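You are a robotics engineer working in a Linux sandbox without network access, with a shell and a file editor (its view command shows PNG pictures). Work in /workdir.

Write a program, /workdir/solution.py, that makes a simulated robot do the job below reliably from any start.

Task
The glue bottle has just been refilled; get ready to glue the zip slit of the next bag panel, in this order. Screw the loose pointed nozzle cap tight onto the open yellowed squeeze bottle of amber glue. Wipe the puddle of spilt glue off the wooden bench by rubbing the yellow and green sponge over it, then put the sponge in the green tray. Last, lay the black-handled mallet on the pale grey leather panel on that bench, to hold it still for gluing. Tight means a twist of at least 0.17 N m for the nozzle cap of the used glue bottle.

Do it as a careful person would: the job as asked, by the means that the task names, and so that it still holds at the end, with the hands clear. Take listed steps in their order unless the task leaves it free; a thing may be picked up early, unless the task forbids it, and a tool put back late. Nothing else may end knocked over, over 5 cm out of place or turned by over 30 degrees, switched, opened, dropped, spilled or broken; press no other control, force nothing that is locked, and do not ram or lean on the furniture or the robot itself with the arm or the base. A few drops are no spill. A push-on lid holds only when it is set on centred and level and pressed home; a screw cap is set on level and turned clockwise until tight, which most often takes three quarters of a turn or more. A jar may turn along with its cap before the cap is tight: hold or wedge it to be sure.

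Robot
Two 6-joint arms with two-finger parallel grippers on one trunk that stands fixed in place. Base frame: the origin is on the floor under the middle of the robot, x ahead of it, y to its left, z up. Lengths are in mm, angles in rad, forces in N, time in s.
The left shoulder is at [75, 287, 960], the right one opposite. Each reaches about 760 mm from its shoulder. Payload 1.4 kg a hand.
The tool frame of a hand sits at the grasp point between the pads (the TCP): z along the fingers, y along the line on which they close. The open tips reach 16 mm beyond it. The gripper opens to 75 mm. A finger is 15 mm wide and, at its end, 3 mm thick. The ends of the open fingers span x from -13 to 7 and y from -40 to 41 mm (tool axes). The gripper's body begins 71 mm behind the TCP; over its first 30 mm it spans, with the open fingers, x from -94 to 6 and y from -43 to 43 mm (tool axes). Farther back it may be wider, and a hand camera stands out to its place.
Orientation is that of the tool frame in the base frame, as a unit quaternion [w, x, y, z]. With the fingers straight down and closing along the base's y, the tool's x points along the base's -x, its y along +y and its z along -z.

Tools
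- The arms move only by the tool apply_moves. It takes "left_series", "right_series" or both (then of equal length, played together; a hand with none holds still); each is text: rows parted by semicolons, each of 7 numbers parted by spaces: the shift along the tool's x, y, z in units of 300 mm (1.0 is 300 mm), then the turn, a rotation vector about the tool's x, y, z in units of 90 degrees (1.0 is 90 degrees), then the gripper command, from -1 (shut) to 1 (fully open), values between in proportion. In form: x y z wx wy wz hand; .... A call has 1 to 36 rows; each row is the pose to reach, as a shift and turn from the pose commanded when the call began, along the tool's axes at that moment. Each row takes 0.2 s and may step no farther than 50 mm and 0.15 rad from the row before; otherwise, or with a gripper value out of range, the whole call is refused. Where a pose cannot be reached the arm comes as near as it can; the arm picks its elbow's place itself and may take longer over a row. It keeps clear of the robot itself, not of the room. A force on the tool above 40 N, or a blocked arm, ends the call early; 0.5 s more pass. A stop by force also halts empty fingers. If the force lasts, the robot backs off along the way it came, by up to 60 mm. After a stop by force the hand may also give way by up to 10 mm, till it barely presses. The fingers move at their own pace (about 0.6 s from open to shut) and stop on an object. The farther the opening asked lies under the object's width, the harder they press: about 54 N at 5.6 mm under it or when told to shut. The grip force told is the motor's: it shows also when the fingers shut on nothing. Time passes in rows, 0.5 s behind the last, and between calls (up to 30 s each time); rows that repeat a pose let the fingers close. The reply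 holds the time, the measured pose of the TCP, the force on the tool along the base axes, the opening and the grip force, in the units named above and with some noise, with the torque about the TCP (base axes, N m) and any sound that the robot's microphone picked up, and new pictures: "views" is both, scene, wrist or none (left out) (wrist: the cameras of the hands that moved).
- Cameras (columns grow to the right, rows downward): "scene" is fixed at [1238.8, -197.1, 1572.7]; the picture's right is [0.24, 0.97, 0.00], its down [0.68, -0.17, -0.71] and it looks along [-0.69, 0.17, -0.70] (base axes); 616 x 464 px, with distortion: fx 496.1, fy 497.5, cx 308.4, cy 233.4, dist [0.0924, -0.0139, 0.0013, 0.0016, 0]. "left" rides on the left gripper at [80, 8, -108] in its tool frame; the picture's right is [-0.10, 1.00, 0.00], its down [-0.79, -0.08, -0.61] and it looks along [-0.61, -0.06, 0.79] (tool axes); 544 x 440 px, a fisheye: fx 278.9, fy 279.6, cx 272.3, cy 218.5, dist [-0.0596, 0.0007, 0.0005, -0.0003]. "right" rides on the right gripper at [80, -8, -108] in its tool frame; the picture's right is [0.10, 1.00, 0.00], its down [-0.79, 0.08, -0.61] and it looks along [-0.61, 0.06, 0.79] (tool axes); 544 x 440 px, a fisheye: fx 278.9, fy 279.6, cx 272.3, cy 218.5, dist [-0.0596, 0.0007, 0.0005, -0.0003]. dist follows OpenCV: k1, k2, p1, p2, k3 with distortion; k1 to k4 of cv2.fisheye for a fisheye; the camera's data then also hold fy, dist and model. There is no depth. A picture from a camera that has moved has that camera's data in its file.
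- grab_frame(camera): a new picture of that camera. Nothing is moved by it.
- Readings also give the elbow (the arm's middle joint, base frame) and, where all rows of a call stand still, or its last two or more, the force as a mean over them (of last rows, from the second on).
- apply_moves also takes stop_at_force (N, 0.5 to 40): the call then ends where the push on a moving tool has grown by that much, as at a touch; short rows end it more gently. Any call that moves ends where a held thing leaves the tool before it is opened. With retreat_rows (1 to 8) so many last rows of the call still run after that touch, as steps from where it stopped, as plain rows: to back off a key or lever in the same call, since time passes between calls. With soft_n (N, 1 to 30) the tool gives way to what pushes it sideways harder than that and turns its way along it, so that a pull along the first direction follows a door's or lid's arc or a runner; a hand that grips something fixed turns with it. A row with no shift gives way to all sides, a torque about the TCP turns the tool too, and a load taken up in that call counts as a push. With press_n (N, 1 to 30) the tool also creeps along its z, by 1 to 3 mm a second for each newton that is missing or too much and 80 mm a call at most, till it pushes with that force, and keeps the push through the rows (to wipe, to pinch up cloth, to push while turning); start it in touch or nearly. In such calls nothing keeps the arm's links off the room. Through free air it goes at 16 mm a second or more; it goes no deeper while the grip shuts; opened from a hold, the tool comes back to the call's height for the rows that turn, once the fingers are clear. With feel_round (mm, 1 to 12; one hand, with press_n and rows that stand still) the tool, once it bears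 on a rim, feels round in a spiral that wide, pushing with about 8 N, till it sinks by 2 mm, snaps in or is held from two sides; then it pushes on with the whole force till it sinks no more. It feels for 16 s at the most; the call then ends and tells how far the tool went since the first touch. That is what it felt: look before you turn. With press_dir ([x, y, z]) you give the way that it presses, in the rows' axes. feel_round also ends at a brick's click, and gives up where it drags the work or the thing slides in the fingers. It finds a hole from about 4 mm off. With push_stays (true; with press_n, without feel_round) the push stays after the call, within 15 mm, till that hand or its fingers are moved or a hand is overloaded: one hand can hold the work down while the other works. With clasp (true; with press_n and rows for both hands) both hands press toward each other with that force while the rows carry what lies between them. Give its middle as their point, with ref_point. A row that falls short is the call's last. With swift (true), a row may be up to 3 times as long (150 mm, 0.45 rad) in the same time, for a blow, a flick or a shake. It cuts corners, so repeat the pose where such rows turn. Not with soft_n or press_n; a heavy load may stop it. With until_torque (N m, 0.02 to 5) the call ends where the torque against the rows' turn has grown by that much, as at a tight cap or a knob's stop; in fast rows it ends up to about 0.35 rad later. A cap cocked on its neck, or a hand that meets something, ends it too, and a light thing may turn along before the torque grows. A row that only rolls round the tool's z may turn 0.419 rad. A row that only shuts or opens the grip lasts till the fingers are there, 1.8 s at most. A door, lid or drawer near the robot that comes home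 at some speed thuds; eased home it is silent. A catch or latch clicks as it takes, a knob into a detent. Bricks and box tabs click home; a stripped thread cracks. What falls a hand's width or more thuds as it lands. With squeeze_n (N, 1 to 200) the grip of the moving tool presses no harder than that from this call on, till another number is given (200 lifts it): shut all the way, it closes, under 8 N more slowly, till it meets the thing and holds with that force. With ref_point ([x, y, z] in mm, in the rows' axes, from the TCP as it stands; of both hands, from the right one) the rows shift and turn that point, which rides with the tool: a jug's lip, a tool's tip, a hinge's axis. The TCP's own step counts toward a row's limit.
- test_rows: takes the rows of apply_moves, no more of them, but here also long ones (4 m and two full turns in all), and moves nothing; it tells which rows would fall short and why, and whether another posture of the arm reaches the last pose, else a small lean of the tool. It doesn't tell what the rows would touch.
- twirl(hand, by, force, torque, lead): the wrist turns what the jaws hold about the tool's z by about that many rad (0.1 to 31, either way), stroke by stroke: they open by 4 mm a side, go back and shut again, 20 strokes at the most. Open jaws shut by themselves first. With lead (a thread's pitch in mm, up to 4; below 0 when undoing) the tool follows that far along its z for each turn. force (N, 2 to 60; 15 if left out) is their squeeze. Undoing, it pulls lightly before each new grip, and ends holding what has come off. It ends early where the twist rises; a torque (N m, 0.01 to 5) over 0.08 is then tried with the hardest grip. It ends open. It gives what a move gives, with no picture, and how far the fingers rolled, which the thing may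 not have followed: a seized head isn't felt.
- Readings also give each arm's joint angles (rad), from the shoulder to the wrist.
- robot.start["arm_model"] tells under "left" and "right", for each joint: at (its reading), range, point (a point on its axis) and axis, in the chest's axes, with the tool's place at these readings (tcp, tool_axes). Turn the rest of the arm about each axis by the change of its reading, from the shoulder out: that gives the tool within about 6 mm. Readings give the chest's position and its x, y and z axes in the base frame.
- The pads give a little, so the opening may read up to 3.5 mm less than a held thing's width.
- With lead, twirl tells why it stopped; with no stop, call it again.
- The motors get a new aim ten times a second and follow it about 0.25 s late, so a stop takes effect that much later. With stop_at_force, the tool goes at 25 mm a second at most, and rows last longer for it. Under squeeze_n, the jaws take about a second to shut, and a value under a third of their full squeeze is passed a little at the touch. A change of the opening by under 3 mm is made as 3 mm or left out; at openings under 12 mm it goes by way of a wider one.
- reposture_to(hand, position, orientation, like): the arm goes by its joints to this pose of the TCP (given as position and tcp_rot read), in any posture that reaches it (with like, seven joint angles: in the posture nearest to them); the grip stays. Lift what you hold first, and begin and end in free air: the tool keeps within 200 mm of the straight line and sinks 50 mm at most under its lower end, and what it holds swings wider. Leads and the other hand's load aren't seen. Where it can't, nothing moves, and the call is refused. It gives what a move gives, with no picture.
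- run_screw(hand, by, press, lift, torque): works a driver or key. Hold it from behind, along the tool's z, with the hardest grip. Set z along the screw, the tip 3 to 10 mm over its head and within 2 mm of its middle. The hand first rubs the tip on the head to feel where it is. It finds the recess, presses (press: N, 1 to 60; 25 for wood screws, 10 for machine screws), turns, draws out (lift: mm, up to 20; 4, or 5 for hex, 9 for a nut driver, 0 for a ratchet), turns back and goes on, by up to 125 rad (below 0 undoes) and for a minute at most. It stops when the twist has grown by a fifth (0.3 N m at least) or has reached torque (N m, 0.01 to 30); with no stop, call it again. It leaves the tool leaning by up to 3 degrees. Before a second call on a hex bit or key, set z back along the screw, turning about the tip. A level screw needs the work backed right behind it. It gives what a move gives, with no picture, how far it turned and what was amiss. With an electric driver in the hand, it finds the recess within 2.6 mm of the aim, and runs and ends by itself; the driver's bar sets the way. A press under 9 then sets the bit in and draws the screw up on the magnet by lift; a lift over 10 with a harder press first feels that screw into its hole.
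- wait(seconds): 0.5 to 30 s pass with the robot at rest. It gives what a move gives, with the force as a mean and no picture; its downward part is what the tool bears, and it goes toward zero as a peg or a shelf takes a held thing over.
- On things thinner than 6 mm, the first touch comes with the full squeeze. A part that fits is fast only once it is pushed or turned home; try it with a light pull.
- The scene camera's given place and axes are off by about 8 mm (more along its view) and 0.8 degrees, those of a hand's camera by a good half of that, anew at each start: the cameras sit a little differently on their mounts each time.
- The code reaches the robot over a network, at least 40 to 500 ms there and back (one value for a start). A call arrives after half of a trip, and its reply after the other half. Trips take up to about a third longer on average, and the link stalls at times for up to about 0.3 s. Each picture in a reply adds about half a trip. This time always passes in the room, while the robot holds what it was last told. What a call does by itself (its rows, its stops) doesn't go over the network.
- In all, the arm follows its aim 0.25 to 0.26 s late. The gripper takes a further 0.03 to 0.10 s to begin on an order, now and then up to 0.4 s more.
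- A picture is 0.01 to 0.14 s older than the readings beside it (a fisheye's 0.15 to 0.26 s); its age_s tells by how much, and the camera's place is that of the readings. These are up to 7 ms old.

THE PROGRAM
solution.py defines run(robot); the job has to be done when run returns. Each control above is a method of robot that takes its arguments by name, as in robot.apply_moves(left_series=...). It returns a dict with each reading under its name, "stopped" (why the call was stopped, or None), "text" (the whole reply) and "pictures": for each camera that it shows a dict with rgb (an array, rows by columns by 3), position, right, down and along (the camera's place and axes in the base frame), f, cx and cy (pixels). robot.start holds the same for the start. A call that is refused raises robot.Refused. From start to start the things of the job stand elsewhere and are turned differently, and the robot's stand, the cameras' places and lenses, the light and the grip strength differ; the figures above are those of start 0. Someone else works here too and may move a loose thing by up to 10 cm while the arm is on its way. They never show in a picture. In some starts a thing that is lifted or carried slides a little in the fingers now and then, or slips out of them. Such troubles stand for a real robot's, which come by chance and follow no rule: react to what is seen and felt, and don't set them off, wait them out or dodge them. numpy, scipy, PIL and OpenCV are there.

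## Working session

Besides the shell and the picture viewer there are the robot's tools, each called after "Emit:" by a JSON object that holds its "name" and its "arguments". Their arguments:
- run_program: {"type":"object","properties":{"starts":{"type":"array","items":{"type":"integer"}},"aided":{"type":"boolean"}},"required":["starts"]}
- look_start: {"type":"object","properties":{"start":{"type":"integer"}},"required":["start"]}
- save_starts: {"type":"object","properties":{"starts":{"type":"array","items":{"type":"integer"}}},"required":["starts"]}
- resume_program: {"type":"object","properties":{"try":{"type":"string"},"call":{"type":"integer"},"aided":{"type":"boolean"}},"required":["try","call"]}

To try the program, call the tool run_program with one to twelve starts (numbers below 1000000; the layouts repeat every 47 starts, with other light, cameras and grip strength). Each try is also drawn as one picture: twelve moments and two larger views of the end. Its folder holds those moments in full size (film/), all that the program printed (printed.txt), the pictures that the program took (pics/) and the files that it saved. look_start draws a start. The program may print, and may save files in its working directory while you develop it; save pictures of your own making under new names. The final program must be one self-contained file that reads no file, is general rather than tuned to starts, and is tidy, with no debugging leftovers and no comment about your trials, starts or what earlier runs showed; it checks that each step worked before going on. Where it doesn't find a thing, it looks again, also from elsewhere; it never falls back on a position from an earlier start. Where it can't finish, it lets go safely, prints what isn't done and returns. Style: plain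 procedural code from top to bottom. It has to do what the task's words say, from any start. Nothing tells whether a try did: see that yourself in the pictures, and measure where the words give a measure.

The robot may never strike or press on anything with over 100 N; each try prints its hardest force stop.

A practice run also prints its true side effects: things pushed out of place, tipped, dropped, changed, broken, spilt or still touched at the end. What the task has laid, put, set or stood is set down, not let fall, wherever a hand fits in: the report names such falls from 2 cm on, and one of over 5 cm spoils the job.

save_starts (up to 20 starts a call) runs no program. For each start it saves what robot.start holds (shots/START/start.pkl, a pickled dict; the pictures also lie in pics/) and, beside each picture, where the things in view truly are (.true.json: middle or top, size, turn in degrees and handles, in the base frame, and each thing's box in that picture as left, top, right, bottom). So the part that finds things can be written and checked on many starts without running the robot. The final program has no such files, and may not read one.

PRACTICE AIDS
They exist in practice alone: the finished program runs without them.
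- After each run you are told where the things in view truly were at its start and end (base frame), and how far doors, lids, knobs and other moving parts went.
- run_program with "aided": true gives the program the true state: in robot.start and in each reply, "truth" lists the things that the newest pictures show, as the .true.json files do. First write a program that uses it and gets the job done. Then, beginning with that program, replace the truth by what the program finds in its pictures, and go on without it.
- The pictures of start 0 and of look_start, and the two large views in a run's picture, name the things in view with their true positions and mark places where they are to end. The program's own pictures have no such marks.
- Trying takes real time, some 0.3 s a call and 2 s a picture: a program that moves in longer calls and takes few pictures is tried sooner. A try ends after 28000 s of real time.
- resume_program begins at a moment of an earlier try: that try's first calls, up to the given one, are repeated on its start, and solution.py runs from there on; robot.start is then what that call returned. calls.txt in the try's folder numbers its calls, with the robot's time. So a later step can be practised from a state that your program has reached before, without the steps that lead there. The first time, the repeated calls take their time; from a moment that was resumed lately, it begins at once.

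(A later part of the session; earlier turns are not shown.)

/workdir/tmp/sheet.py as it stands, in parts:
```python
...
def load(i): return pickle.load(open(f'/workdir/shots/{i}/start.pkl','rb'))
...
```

View /workdir/tmp/sheet0.png

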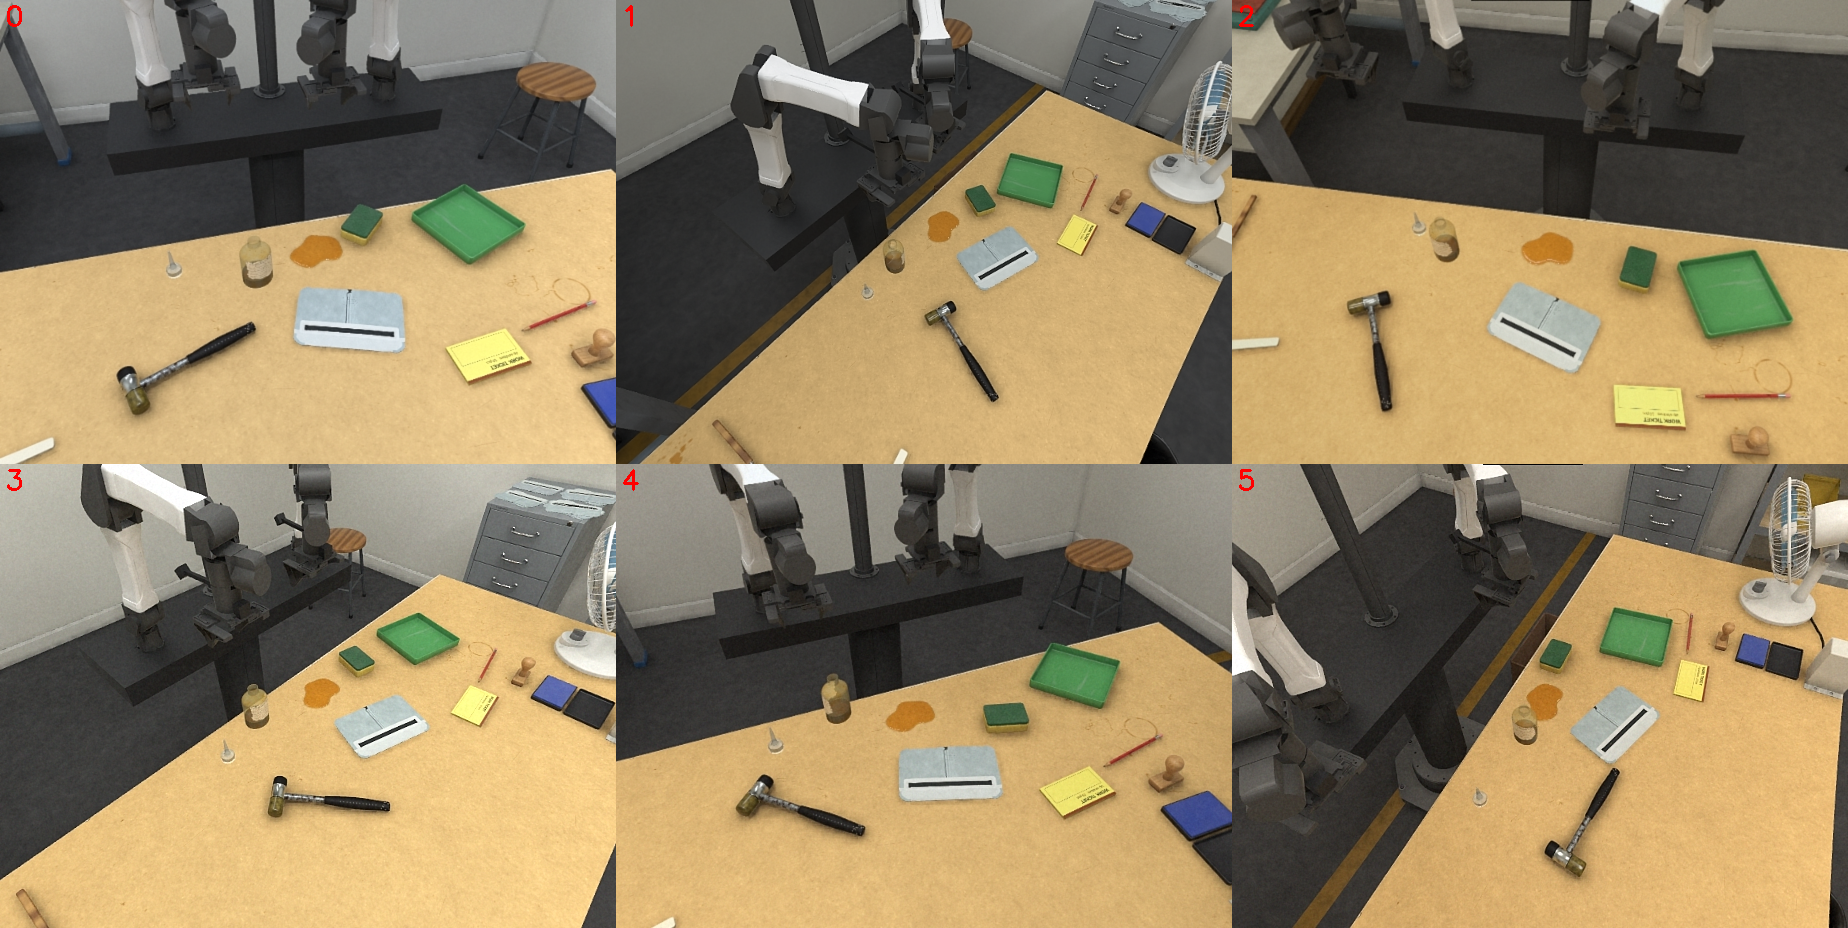

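View /workdir/tmp/sheet1.png

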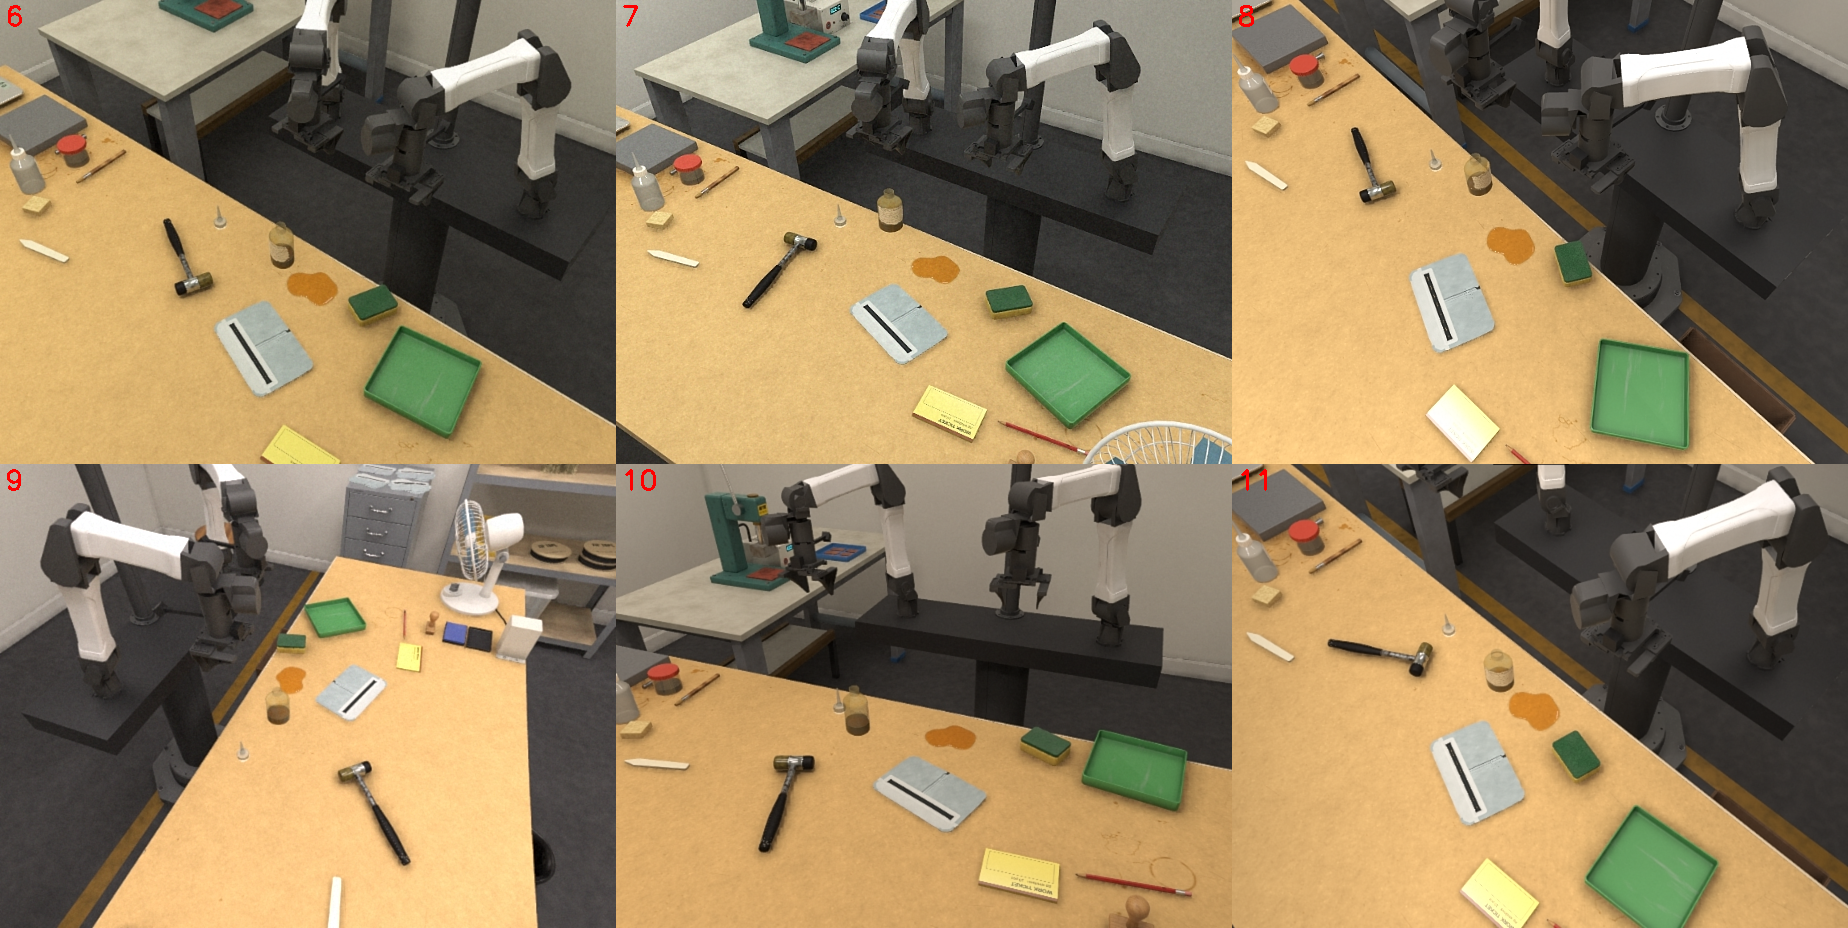

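View /workdir/tmp/sheet2.png

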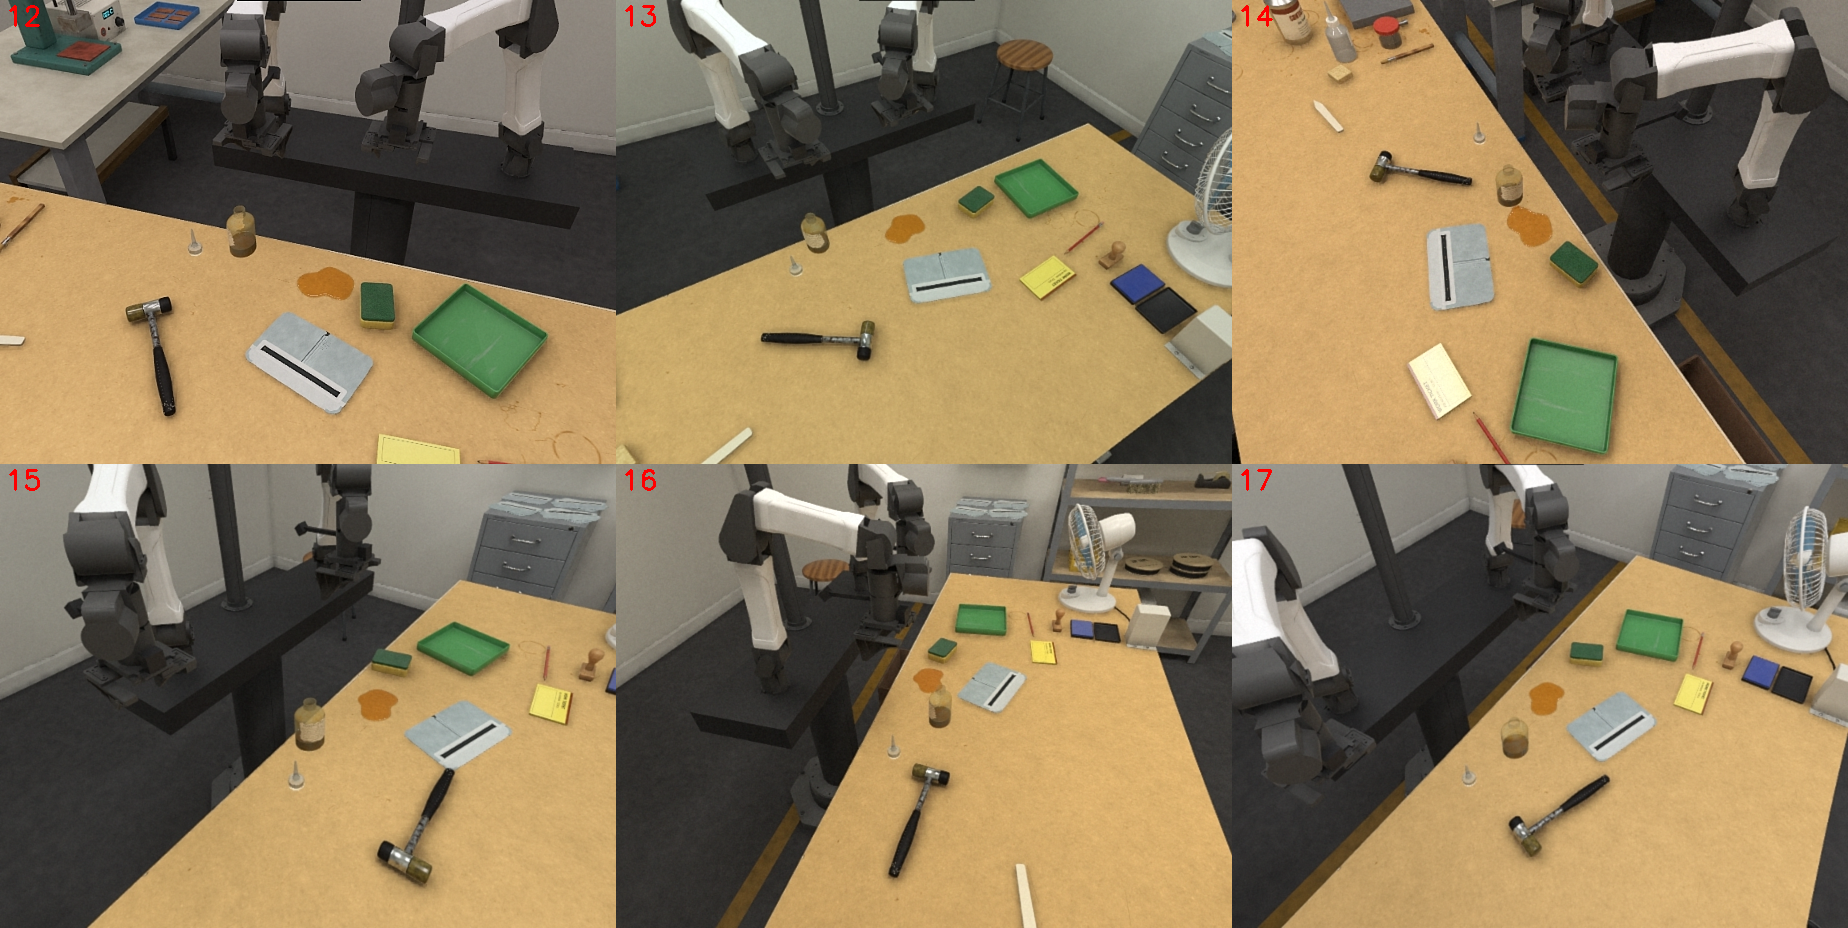

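```bash
cd /workdir; cat > tmp/zoom.py <<'E'
import pickle,cv2,numpy as np,json
rows=[]
for name in ['used glue bottle','nozzle cap of the used glue bottle','two-faced mallet']:
    ims=[]
    for i in [0,12,15,24,39,28]:
        im=pickle.load(open(f'/workdir/shots/{i}/start.pkl','rb'))['pictures']['scene']['rgb'][:,:,::-1]
        t=[x for x in json.load(open(f'/workdir/shots/{i}/pics/000_scene.true.json'))['things'] if x['name']==name][0]
        l,tp,r,b=t['box']; c=((l+r)//2,(tp+b)//2); h=max(r-l,b-tp)//2+6
        ims.append(cv2.resize(im[c[1]-h:c[1]+h,max(0,c[0]-h):c[0]+h],(280,280),interpolation=cv2.INTER_CUBIC))
    rows.append(np.hstack(ims))
cv2.imwrite('tmp/z.png',np.vstack(rows))
E
python3 tmp/zoom.py
```

```text
(no output)
```

View /workdir/tmp/z.png

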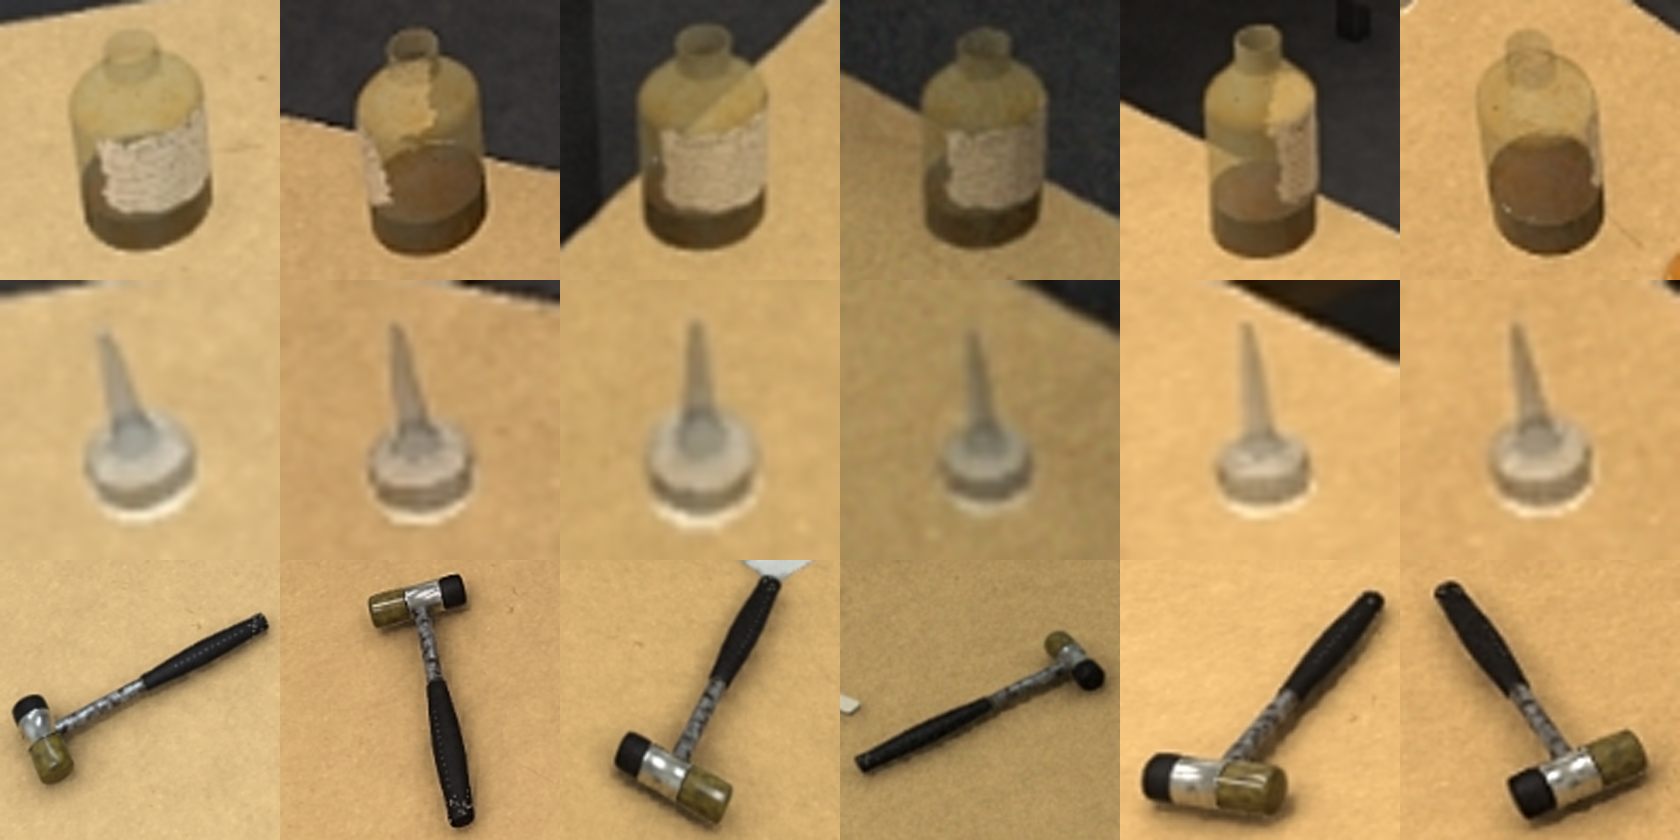

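```bash
cd /workdir; cat > tmp/kin.py <<'E'
import numpy as np,pickle,json
from scipy.spatial.transform import Rotation as Rot
def load(i): return pickle.load(open(f'/workdir/shots/{i}/start.pkl','rb'))
def truth(i,c='scene'): return json.load(open(f'/workdir/shots/{i}/pics/000_{c}.true.json'))['things']
J=[0,1,3,4,5,6]
def model(s,h):
    m=s['arm_model'][h]; C=np.array(s['chest axes']).T; c=np.array(s['chest position'])
    ax=np.array(m['axis'])[J]; ax/=np.linalg.norm(ax,axis=1)[:,None]
    return dict(at=np.array(m['at'])[J],rng=np.array(m['range'])[J],pt=np.array(m['point'])[J]@C.T+c,ax=ax@C.T,tcp=C@np.array(m['tcp'])+c,R=C@np.array(m['tool_axes']).T)
def fk(m,q,full=False):
    R=np.eye(3);t=np.zeros(3);P=[];A=[]
    for i in range(6):
        P.append(R@m['pt'][i]+t);A.append(R@m['ax'][i])
        Ri=Rot.from_rotvec(m['ax'][i]*(q[i]-m['at'][i])).as_matrix()
        t=t+R@(m['pt'][i]-Ri@m['pt'][i]);R=R@Ri
    if full: return R@m['tcp']+t,R@m['R'],np.array(P),np.array(A)
    return R@m['tcp']+t,R@m['R']
def ik(m,p,R,q0,margin=0.03):
    q=np.array(q0,float)
    for it in range(60):
        pp,RR,P,A=fk(m,q,True)
        e=np.r_[p-pp,200*Rot.from_matrix(R@RR.T).as_rotvec()]
        if np.linalg.norm(e)<0.2: break
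        Jm=np.vstack([np.cross(A,pp-P).T,200*A.T])
        dq=np.linalg.solve(Jm.T@Jm+25*np.eye(6),Jm.T@e)
        dq*=min(1,0.4/np.abs(dq).max())
        q=np.clip(q+dq,m['rng'][:,0]+margin,m['rng'][:,1]-margin)
    return q,np.linalg.norm(e)
E
cat > tmp/t1.py <<'E'
from kin import *
np.set_printoptions(precision=2,suppress=True,linewidth=150)
s=load(0)
for h in ['left','right']:
    m=model(s,h)
    p,R,P,A=fk(m,np.array([0,0,np.pi/2,np.pi/2,np.pi/2,0]),True)
    print(h,p,R,P,A,sep='\n')
# reach by tilt
m=model(s,'right')
D=np.diag([-1.,1,-1])
for z in [775,800,880,950]:
  for tilt in [0,15,30,45,60,75,90]:
    R=Rot.from_rotvec([0,-np.radians(tilt),0]).as_matrix()@D
    ok=[x for x in range(200,900,10) if ik(m,np.array([x,-300,z]),R,[0,0.8,1.5,0.5,1.57,0])[1]<1]
    print(z,tilt,ok[0],ok[-1])
for i in range(0,12):
    s=load(i);print(i,s['left_position'],s['right_position'],s['left_tcp_rot'],s['chest position'],s['left_opening'])
E
cd tmp; python3 t1.py
```

```text
left
[ 280.9   299.97 1043.91]
[[-1.  0. -0.]
 [ 0.  1.  0.]
 [ 0.  0. -1.]]
[[  59.96  299.99  919.3 ]
 [  80.    299.93  960.2 ]
 [  80.    299.92 1224.19]
 [ 325.02  299.89 1284.23]
 [ 364.43  299.95 1210.2 ]
 [ 324.95  299.95 1174.93]]
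[[ 0.  0. -1.]
 [ 0.  1.  0.]
 [ 0.  1. -0.]
 [ 0.  1. -0.]
 [ 1. -0. -0.]
 [ 0. -0.  1.]]
right
[ 280.85 -300.02 1043.92]
[[-1.  0.  0.]
 [ 0.  1. -0.]
 [-0. -0. -1.]]
[[  59.84 -300.01  919.3 ]
 [  79.89 -299.98  960.2 ]
 [  79.86 -300.04 1224.22]
 [ 324.82 -300.1  1284.2 ]
 [ 364.31 -300.06 1210.23]
 [ 324.84 -300.03 1174.9 ]]
[[ 0.  0.  1.]
 [ 0.  1.  0.]
 [ 0.  1. -0.]
 [ 0.  1. -0.]
 [-1.  0. -0.]
 [ 0. -0. -1.]]
775 0 200 550
775 15 200 610
775 30 250 670
775 45 310 730
775 60 360 780
775 75 520 810
775 90 640 810
800 0 200 540
800 15 200 610
800 30 230 670
800 45 310 730
800 60 360 780
800 75 490 810
800 90 630 820
880 0 200 520
880 15 200 590
880 30 200 650
880 45 200 720
880 60 320 770
880 75 390 810
880 90 570 830
950 0 200 470
950 15 200 560
950 30 200 630
950 45 200 690
950 60 220 760
950 75 280 800
950 90 410 830
0 [261.8, 81.3, 989.3] [278.8, -181.6, 1031.3] [0.004, 0.0, 1.0, 0.001] [-0.1, -0.0, 960.2] 75.0
1 [268.1, 53.5, 990.1] [307.4, -139.5, 992.8] [0.004, 0.002, 1.0, -0.002] [0.0, -0.1, 960.1] 74.9
2 [312.7, 114.1, 990.3] [244.5, -482.9, 991.6] [0.001, 0.002, 1.0, -0.005] [-0.0, -0.1, 960.1] 75.0
3 [264.1, 72.7, 989.3] [317.7, -232.9, 989.3] [0.004, 0.002, 1.0, 0.0] [-0.1, 0.2, 960.1] 75.0
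4 [266.7, 61.6, 989.8] [352.7, -241.6, 989.3] [0.004, 0.003, 1.0, -0.001] [-0.1, -0.1, 959.9] 75.1
5 [266.2, 67.8, 990.8] [247.9, -480.8, 987.1] [0.008, 0.001, 1.0, -0.004] [0.1, 0.0, 960.2] 74.9
6 [310.5, 122.2, 989.2] [300.0, -144.9, 989.0] [0.0, 0.001, 1.0, 0.003] [0.1, -0.0, 960.0] 75.1
7 [264.4, 74.5, 989.6] [335.5, -206.9, 989.6] [0.004, 0.0, 1.0, 0.001] [-0.1, -0.2, 960.0] 74.9
8 [268.8, 51.0, 989.6] [297.6, -258.2, 989.0] [0.003, 0.003, 1.0, -0.001] [0.0, 0.1, 960.0] 75.0
9 [257.6, 87.1, 988.6] [331.9, -212.0, 989.4] [-0.004, 0.002, 1.0, 0.004] [-0.0, -0.1, 960.0] 75.1
10 [256.0, 90.8, 1022.8] [249.0, -484.2, 988.5] [-0.002, 0.002, 1.0, -0.005] [0.1, 0.2, 959.8] 75.0
11 [306.1, 130.3, 990.1] [250.7, -475.7, 986.9] [0.001, 0.002, 1.0, -0.006] [0.1, 0.1, 959.9] 74.9
```

```bash
cd /workdir; cat > tmp/base.py <<'E'
import numpy as np, pickle, cv2
from scipy.spatial.transform import Rotation as Rot
np.set_printoptions(precision=2,suppress=True,linewidth=170)
DOWN=np.diag([-1.,1,-1])
def Rz(a): return Rot.from_rotvec([0,0,a]).as_matrix()
def Ry(a): return Rot.from_rotvec([0,a,0]).as_matrix()
def orient(az,tilt,roll=0): return Rz(np.radians(az))@Ry(-np.radians(tilt))@DOWN@Rz(np.radians(roll))
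class S: pass
LOG=[]
def note(r):
    S.r.update({k:v for k,v in r.items() if k!='pictures'}); LOG.append(dict(S.r,pictures=r.get('pictures',{}))); return r
def pose(h):
    q=S.r[h+'_tcp_rot']; return np.array(S.r[h+'_position']),Rot.from_quat([*q[1:],q[0]]).as_matrix()
def line(h,p,R,g,step=40,hold=1,**kw):
    p0,R0=pose(h)
    d=R0.T@(np.array(p)-p0); w=Rot.from_matrix(R0.T@R).as_rotvec()
    n=max(1,int(np.ceil(max(np.linalg.norm(d)/step,np.linalg.norm(w)/0.13))))
    rows=[np.r_[d*k/n/300,w*k/n/(np.pi/2),g] for k in list(range(1,n+1))+[n]*hold]
    return note(S.robot.apply_moves(**{h+'_series':';'.join(' '.join(f'{v:.5f}' for v in r) for r in rows)},**kw))
def err(h,p,R):
    p0,R0=pose(h); return np.array(p)-p0,np.degrees(Rot.from_matrix(R@R0.T).as_rotvec())
def begin(robot):
    S.robot=robot; S.r={}; note(robot.start)
def dump(): pickle.dump(LOG,open('log.pkl','wb'))
def thing(name):
    return [t for t in S.robot.start['truth'] if t['name'].startswith(name) and 'centre' in t][0]
E
cat tmp/base.py > solution.py; cat >> solution.py <<'E'
def run(robot):
    begin(robot)
    print(robot.start.keys()); print(robot.start['truth'])
    first=True
    for h,poses in [('right',[([400,-250,950],(0,0,0)),([480,-310,900],(0,0,0)),([480,-310,860],(0,0,0)),([480,-310,860],(0,0,60)),([480,-310,860],(0,0,-60)),([480,-310,950],(0,15,0)),([520,-150,950],(20,25,0)),([500,0,950],(35,35,0)),([600,-20,920],(30,45,0)),([650,-280,900],(0,40,0)),([650,-280,900],(0,40,60)),([400,-400,1000],(0,0,0))]),
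                    ('left',[([400,100,950],(0,0,0)),([460,117,880],(0,0,0)),([460,117,880],(0,0,-60)),([480,330,900],(0,0,0)),([480,0,900],(-35,25,0)),([480,-60,900],(-42,60,0)),([480,-60,850],(-42,60,0))])]:
        for p,o in poses:
            R=orient(*o)
            for k in range(3):
                r=line(h,p,R,1,hold=2)
                if first: print(r['text']); first=False
                print(h,p,o,k,*err(h,p,R),r['stopped'],r[h+'_wrist_force'],r[h+'_torque'],r['time_s'])
            r=note(robot.grab_frame(camera=h))
    print(r['text']); print(r.keys())
    note(robot.grab_frame(camera='scene'))
    dump()
E
```

```text
(no output)
```

Emit:
{"name": "run_program", "arguments": {"starts": [0], "aided": true}}

```text
start 0: the program ran to its end; ended at 112 s after 77 calls; force stops 0; side effects: sponge was laid on the spill, not wiped over it; picture: runs/004_start0/film.png
truly, at the start (base frame, mm): used glue bottle middle [550.0, -141.0, 819.0], turned 105.0 degrees; sponge middle [460.0, 117.0, 776.0]; tray for finished tags top [506.0, 354.0, 763.0], turned -68.0 degrees; two-faced mallet middle [715.0, -285.0, 772.0], turned -160.0 degrees; top panel of the left pile middle [700.0, 14.0, 763.0], its own corners [[661.0, 128.0, 764.0], [599.0, -53.0, 762.0], [724.0, -96.0, 763.0], [786.0, 86.0, 762.0]], 100% lying open; nozzle cap of the used glue bottle middle [490.0, -310.0, 793.0], turned -90.0 degrees; tray for finished tags middle [506.0, 354.0, 772.0], turned -68.0 degrees
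truly, at the end (base frame, mm): used glue bottle middle [550.0, -141.0, 819.0], turned 105.0 degrees; sponge middle [460.0, 117.0, 776.0]; tray for finished tags top [506.0, 354.0, 763.0], turned -68.0 degrees; two-faced mallet middle [715.0, -285.0, 772.0], turned -160.0 degrees; top panel of the left pile middle [700.0, 14.0, 763.0], its own corners [[661.0, 128.0, 764.0], [599.0, -53.0, 762.0], [724.0, -96.0, 763.0], [786.0, 86.0, 762.0]], 100% lying open; nozzle cap of the used glue bottle middle [490.0, -310.0, 793.0], turned -90.0 degrees; glue brush middle [535.0, -726.0, 765.0], turned -87.0 degrees; tray for finished tags middle [506.0, 354.0, 772.0], turned -68.0 degrees
3 -1.5 -1.6] [ 0.    0.46 -0.23] None [-5.1, 1.9, -2.4] [0.01, -0.04, 0.01] 73.2
left [400, 100, 950] (0, 0, 0) 1 [-0.5  0.3 -0.3] [-0.23  0.    0.  ] None [-4.7, 3.4, -0.6] [0.02, -0.06, 0.05] 74.7
left [400, 100, 950] (0, 0, 0) 2 [-0.6  0.5 -0.4] [ 0.   -0.11 -0.11] None [-2.6, 0.9, -0.3] [0.03, -0.06, 0.01] 76.1
left [460, 117, 880] (0, 0, 0) 0 [ 2.3  0.  -2.2] [-0.11 -0.23  0.34] None [-6.6, 2.7, -0.4] [0.07, 0.03, 0.03] 78.3
left [460, 117, 880] (0, 0, 0) 1 [0.1 0.5 0.7] [ 0.11 -0.23  0.23] None [-6.1, 2.2, -0.7] [0.05, -0.03, -0.03] 79.8
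left [460, 117, 880] (0, 0, 0) 2 [0.  0.8 0.6] [ 0.11 -0.11  0.  ] None [-5.8, 2.7, -0.6] [0.04, 0.0, -0.05] 81.2
left [460, 117, 880] (0, 0, -60) 0 [-0.8  0.9  9. ] [-0.13 -0.47  0.1 ] None [5.8, -2.2, 0.0] [0.0, 0.04, 0.02] 84.7
left [460, 117, 880] (0, 0, -60) 1 [-0.1  0.5  1.5] [ 0.06 -0.1  -0.1 ] None [4.3, -1.6, -0.1] [-0.02, -0.02, -0.03] 86.1
left [460, 117, 880] (0, 0, -60) 2 [ 0.2 -0.2  1.1] [ 0.02 -0.26 -0.1 ] None [2.2, -1.7, -1.2] [-0.03, -0.02, -0.02] 87.6
left [480, 330, 900] (0, 0, 0) 0 [ -0.7  -0.5 -10.3] [ 0.11  1.38 -0.34] None [-6.9, -0.5, -1.0] [0.04, -0.04, -0.01] 91.2
left [480, 330, 900] (0, 0, 0) 1 [ 0.  -0.5 -3.1] [0.11 0.34 0.  ] None [-1.2, 0.3, 1.0] [0.05, 0.02, 0.04] 92.6
left [480, 330, 900] (0, 0, 0) 2 [0.2 0.  0.2] [-0.11 -0.11  0.11] None [-1.6, 0.7, 1.0] [-0.02, 0.02, 0.01] 94.0
left [480, 0, 900] (-35, 25, 0) 0 [ 2.9 -2.4  3.1] [ 0.22 -0.87 -0.09] None [-4.5, 3.7, 0.4] [-0.06, -0.02, -0.01] 97.5
left [480, 0, 900] (-35, 25, 0) 1 [-1.4  0.2 -0.9] [ 0.35  0.19 -0.25] None [-2.6, 1.9, -0.1] [-0.04, 0.05, 0.02] 98.8
left [480, 0, 900] (-35, 25, 0) 2 [-0.7 -0.5 -0.4] [0.11 0.04 0.07] None [-5.3, 3.3, -0.9] [-0.04, 0.01, 0.02] 100.3
left [480, -60, 900] (-42, 60, 0) 0 [-0.8  1.5  8.8] [-0.81 -0.52  0.02] None [4.2, -2.8, -0.4] [0.02, 0.11, 0.04] 102.9
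left [480, -60, 900] (-42, 60, 0) 1 [0.2 0.9 0. ] [-0.24 -0.02  0.09] None [3.8, -3.1, -1.5] [0.02, 0.05, 0.02] 104.3
left [480, -60, 900] (-42, 60, 0) 2 [0.7 0.  1.4] [-0.24 -0.19 -0.02] None [3.1, -2.6, -1.1] [0.02, 0.04, 0.01] 105.8
left [480, -60, 850] (-42, 60, 0) 0 [ -0.9   1.2 -13.5] [0.78 0.91 0.2 ] None [-0.6, 0.0, 1.8] [0.05, 0.07, 0.04] 107.9
left [480, -60, 850] (-42, 60, 0) 1 [0.7 0.2 1.5] [0.12 0.18 0.13] None [0.8, -1.3, 0.9] [0.04, 0.01, 0.0] 109.3
left [480, -60, 850] (-42, 60, 0) 2 [0.6 0.  1.7] [0.12 0.18 0.13] None [-0.5, 0.4, 0.5] [0.0, 0.02, 0.0] 110.7
taken
dict_keys(['stopped', 'text', 'taken', 'truth', 'pictures'])
```

```bash
cd /workdir/runs/004_start0; ls . pics | head -80 | tr '\n' ' '; sed -n 1,1p printed.txt; sed -n 3,56p printed.txt | cut -c1-200; head -5 calls.txt | cut -c1-300
cat > /workdir/tmp/mont.py <<'E'
import cv2,sys,glob,numpy as np
out=sys.argv[1]; n=int(sys.argv[2]); sc=float(sys.argv[3]); fs=sys.argv[4:]
ims=[]
for f in fs:
    im=cv2.imread(f); im=cv2.resize(im,(int(544*sc),int(440*sc)),interpolation=cv2.INTER_AREA if sc<1 else cv2.INTER_CUBIC)
    cv2.putText(im,f.split('/')[-1][:-4],(5,15),0,0.5,(0,0,255),1); ims.append(im)
while len(ims)%n: ims.append(ims[0]*0)
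cv2.imwrite(out,np.vstack([np.hstack(ims[i:i+n]) for i in range(0,len(ims),n)]))
E
python3 /workdir/tmp/mont.py /workdir/tmp/m.png 3 1 $(ls pics/*right.png | sed -n '2,10p')
```

```text
.: calls.txt film film.png log.pkl pics printed.txt solution.py  pics: 000_left.json 000_left.png 000_right.json 000_right.png 000_scene.json 000_scene.png 005_right.json 005_right.png 010_right.json 010_right.png 015_right.json 015_right.png 020_right.json 020_right.png 025_right.json 025_right.png 030_right.json 030_right.png 035_right.json 035_right.png 040_right.json 040_right.png 045_right.json 045_right.png 050_right.json 050_right.png 055_right.json 055_right.png 060_right.json 060_right.png 065_left.json 065_left.png 070_left.json 070_left.png 075_left.json 075_left.png 080_left.json 080_left.png 085_left.json 085_left.png 090_left.json 090_left.png 095_left.json 095_left.png 096_scene.json 096_scene.png dict_keys(['stopped', 'text', 'time_s', 'left_position', 'left_tcp_rot', 'left_wrist_force', 'left_torque', 'left_opening', 'left_gripper_force', 'left_joint angles', 'left_elbow', 'right_position', 'right_tcp_rot', 'right_wrist_force', 'right_torque', 'right_opening', 'right_gripper_force', 'right_joint angles', 'right_elbow', 'chest position', 'chest axes', 'truth', 'pictures', 'arm_model'])
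time_s: 2.1
left_position: [262.0, 81.5, 989.3]
left_tcp_rot: [0.004, 0.0, 1.0, 0.001]
left_wrist_force: [0.0, -0.8, 0.2]
left_mean force: [-0.06, 0.25, -0.1]
left_torque: [0.02, -0.02, 0.01]
left_opening: 75.0
left_gripper_force: 0.1
left_joint angles: [0.73, 0.215, 0.0, 1.548, 1.375, 1.576, 0.73]
left_elbow: [117.1, 249.1, 1218.2]
right_position: [395.0, -249.1, 951.3]
right_tcp_rot: [-0.003, 0.002, 1.0, 0.001]
right_wrist_force: [-4.7, -0.8, -0.8]
right_mean force: [-4.68, -0.16, -1.8]
right_torque: [-0.01, -0.01, -0.05]
right_opening: 75.0
right_gripper_force: 0.1
right_joint angles: [0.133, 0.436, 0.0, 1.407, 1.304, 1.567, 0.136]
right_elbow: [190.0, -283.1, 1199.0]
right joints allow a turn about the tool's z of: [1.92, -2.269]
chest position: [-0.1, -0.0, 960.2]
chest axes: [[1.0, 0.0, 0.0], [0.0, 1.0, 0.0], [0.0, 0.0, 1.0]]
right [400, -250, 950] (0, 0, 0) 0 [ 5.  -0.9 -1.3] [-0.11 -0.34  0.23] None [-4.7, -0.8, -0.8] [-0.01, -0.01, -0.05] 2.1
right [400, -250, 950] (0, 0, 0) 1 [-0.1 -0.7 -0.4] [-0.11  0.   -0.34] None [-4.1, 0.2, -1.6] [0.01, 0.03, -0.04] 3.6
right [400, -250, 950] (0, 0, 0) 2 [-1.7 -0.3  0.5] [-0.23  0.46 -0.11] None [-1.7, 0.8, 0.6] [0.0, 0.0, -0.02] 5.0
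right [480, -310, 900] (0, 0, 0) 0 [-2.   2.6 -2. ] [0.23 0.46 0.23] None [-6.8, -1.1, -1.6] [0.0, -0.02, -0.04] 7.3
right [480, -310, 900] (0, 0, 0) 1 [-1.5  0.9 -1.1] [0.11 0.11 0.  ] None [-7.5, -0.1, -1.1] [0.01, -0.03, 0.01] 8.8
right [480, -310, 900] (0, 0, 0) 2 [-1.7  0.6 -0.7] [0.11 0.23 0.  ] None [0.0, 0.2, 0.6] [-0.01, 0.02, 0.02] 10.2
right [480, -310, 860] (0, 0, 0) 0 [ 1.1 -0.1 -2.4] [ 0.11  0.23 -0.11] None [0.1, -1.0, 1.8] [-0.02, -0.01, 0.02] 12.3
right [480, -310, 860] (0, 0, 0) 1 [1.7 0.1 1.8] [ 0.11 -0.34  0.  ] None [-3.2, 0.3, 1.0] [0.0, 0.01, 0.03] 13.8
right [480, -310, 860] (0, 0, 0) 2 [ 0.9 -0.2  3.4] [ 0.11 -0.69  0.  ] None [-6.3, -0.6, -0.5] [-0.06, -0.02, 0.03] 15.3
right [480, -310, 860] (0, 0, 60) 0 [-0.2 -3.3  7.4] [-0.47 -1.05 -0.25] None [3.2, -0.7, -0.7] [0.01, 0.02, 0.03] 18.8
right [480, -310, 860] (0, 0, 60) 1 [-0.3 -0.7 -0.9] [-0.28  0.43  0.  ] None [4.9, -0.2, -0.9] [0.07, 0.0, 0.0] 20.2
right [480, -310, 860] (0, 0, 60) 2 [ 0.   0.2 -0.6] [-0.08  0.31  0.26] None [2.6, 0.1, -0.9] [0.01, -0.01, 0.01] 21.6
right [480, -310, 860] (0, 0, -60) 0 [1.  3.3 1.3] [ 0.5  -0.64  0.51] None [4.9, 0.0, 0.1] [0.0, 0.04, -0.01] 26.7
right [480, -310, 860] (0, 0, -60) 1 [ 0.5  1.1 -0.2] [ 0.14  0.21 -0.1 ] None [2.6, 0.1, -0.6] [-0.03, 0.0, -0.03] 28.3
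right [480, -310, 860] (0, 0, -60) 2 [ 1.  -0.3 -0.6] [ 0.1   0.06 -0.26] None [-5.1, -1.6, -0.7] [-0.1, 0.01, 0.01] 29.7
right [480, -310, 950] (0, 15, 0) 0 [-1.2 -3.7  1.6] [-0.64 -0.41 -0.43] None [4.0, 0.3, 1.1] [0.03, 0.03, 0.01] 33.2
right [480, -310, 950] (0, 15, 0) 1 [-0.9 -0.3 -0.3] [-0.1   0.17 -0.13] None [5.0, 0.0, 1.2] [0.04, 0.03, -0.04] 34.6
right [480, -310, 950] (0, 15, 0) 2 [-0.5  0.7 -0.4] [0.23 0.17 0.03] None [2.5, 0.7, -0.4] [0.05, -0.03, 0.03] 36.0
right [520, -150, 950] (20, 25, 0) 0 [ 3.6  0.7 -5.3] [0.16 0.23 0.47] None [-5.1, -1.8, -1.1] [0.01, 0.07, 0.02] 38.8
right [520, -150, 950] (20, 25, 0) 1 [-1.4 -0.1 -1.6] [0.26 0.27 0.01] None [-4.9, -1.9, -0.8] [-0.01, 0.07, -0.02] 40.2
right [520, -150, 950] (20, 25, 0) 2 [-1.6 -0.3  0.6] [ 0.04  0.23 -0.04] None [-3.4, -0.4, -0.9] [-0.04, -0.09, -0.03] 41.6
right [500, 0, 950] (35, 35, 0) 0 [ 2.4  2.9 -0.8] [-0.24 -0.41 -0.26] None [-4.6, -3.0, -1.5] [0.02, 0.05, 0.01] 44.0
right [500, 0, 950] (35, 35, 0) 1 [-0.8  0.7 -0.9] [-0.33 -0.1   0.12] None [-5.2, -4.5, -1.4] [0.0, 0.05, 0.01] 45.5
right [500, 0, 950] (35, 35, 0) 2 [-1.1  0.4 -1. ] [-0.16  0.22  0.07] None [-4.9, -2.7, -0.7] [0.03, 0.03, 0.07] 46.9
right [600, -20, 920] (30, 45, 0) 0 [-1.  -2.4 -2.2] [0.25 0.72 0.21] None [0.7, 0.0, 0.7] [-0.06, 0.05, -0.02] 49.2
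right [600, -20, 920] (30, 45, 0) 1 [ 0.3 -1.6 -0.7] [ 0.03  0.06 -0.1 ] None [-0.3, 1.4, 1.0] [-0.04, -0.01, -0.03] 50.6
right [600, -20, 920] (30, 45, 0) 2 [-0.1  0.2  0.9] [ 0.05 -0.19  0.01] None [2.0, 1.9, 1.1] [-0.04, 0.0, -0.06] 52.0
right [650, -280, 900] (0, 40, 0) 0 [-2.3  2.8 -4.3] [ 0.23  0.71 -0.28] None [-6.4, 0.0, -0.3] [-0.01, -0.05, 0.05] 55.1
right [650, -280, 900] (0, 40, 0) 1 [-0.1  1.   0.4] [-0.15 -0.01  0.07] None [1.7, -0.9, 1.8] [-0.01, 0.02, 0.05] 56.5
right [650, -280, 900] (0, 40, 0) 2 [1.6 0.3 1.9] [-0.11 -0.48 -0.04] None [-5.9, 0.0, -0.1] [0.03, -0.05, 0.0] 57.9
right [650, -280, 900] (0, 40, 60) 0 [ 0.7 -2.8 14.3] [ 0.59 -1.59 -0.25] None [6.9, 0.9, 0.4] [-0.04, 0.06, 0.03] 61.4
right [650, -280, 900] (0, 40, 60) 1 [-0.4  0.8  0.1] [-0.1  -0.03  0.24] None [5.9, 1.2, -0.1] [-0.04, 0.08, -0.01] 62.8
1 2.1 s apply_moves
2 3.6 s apply_moves
3 5.0 s apply_moves
4 5.3 s grab_frame
5 7.3 s apply_moves
```

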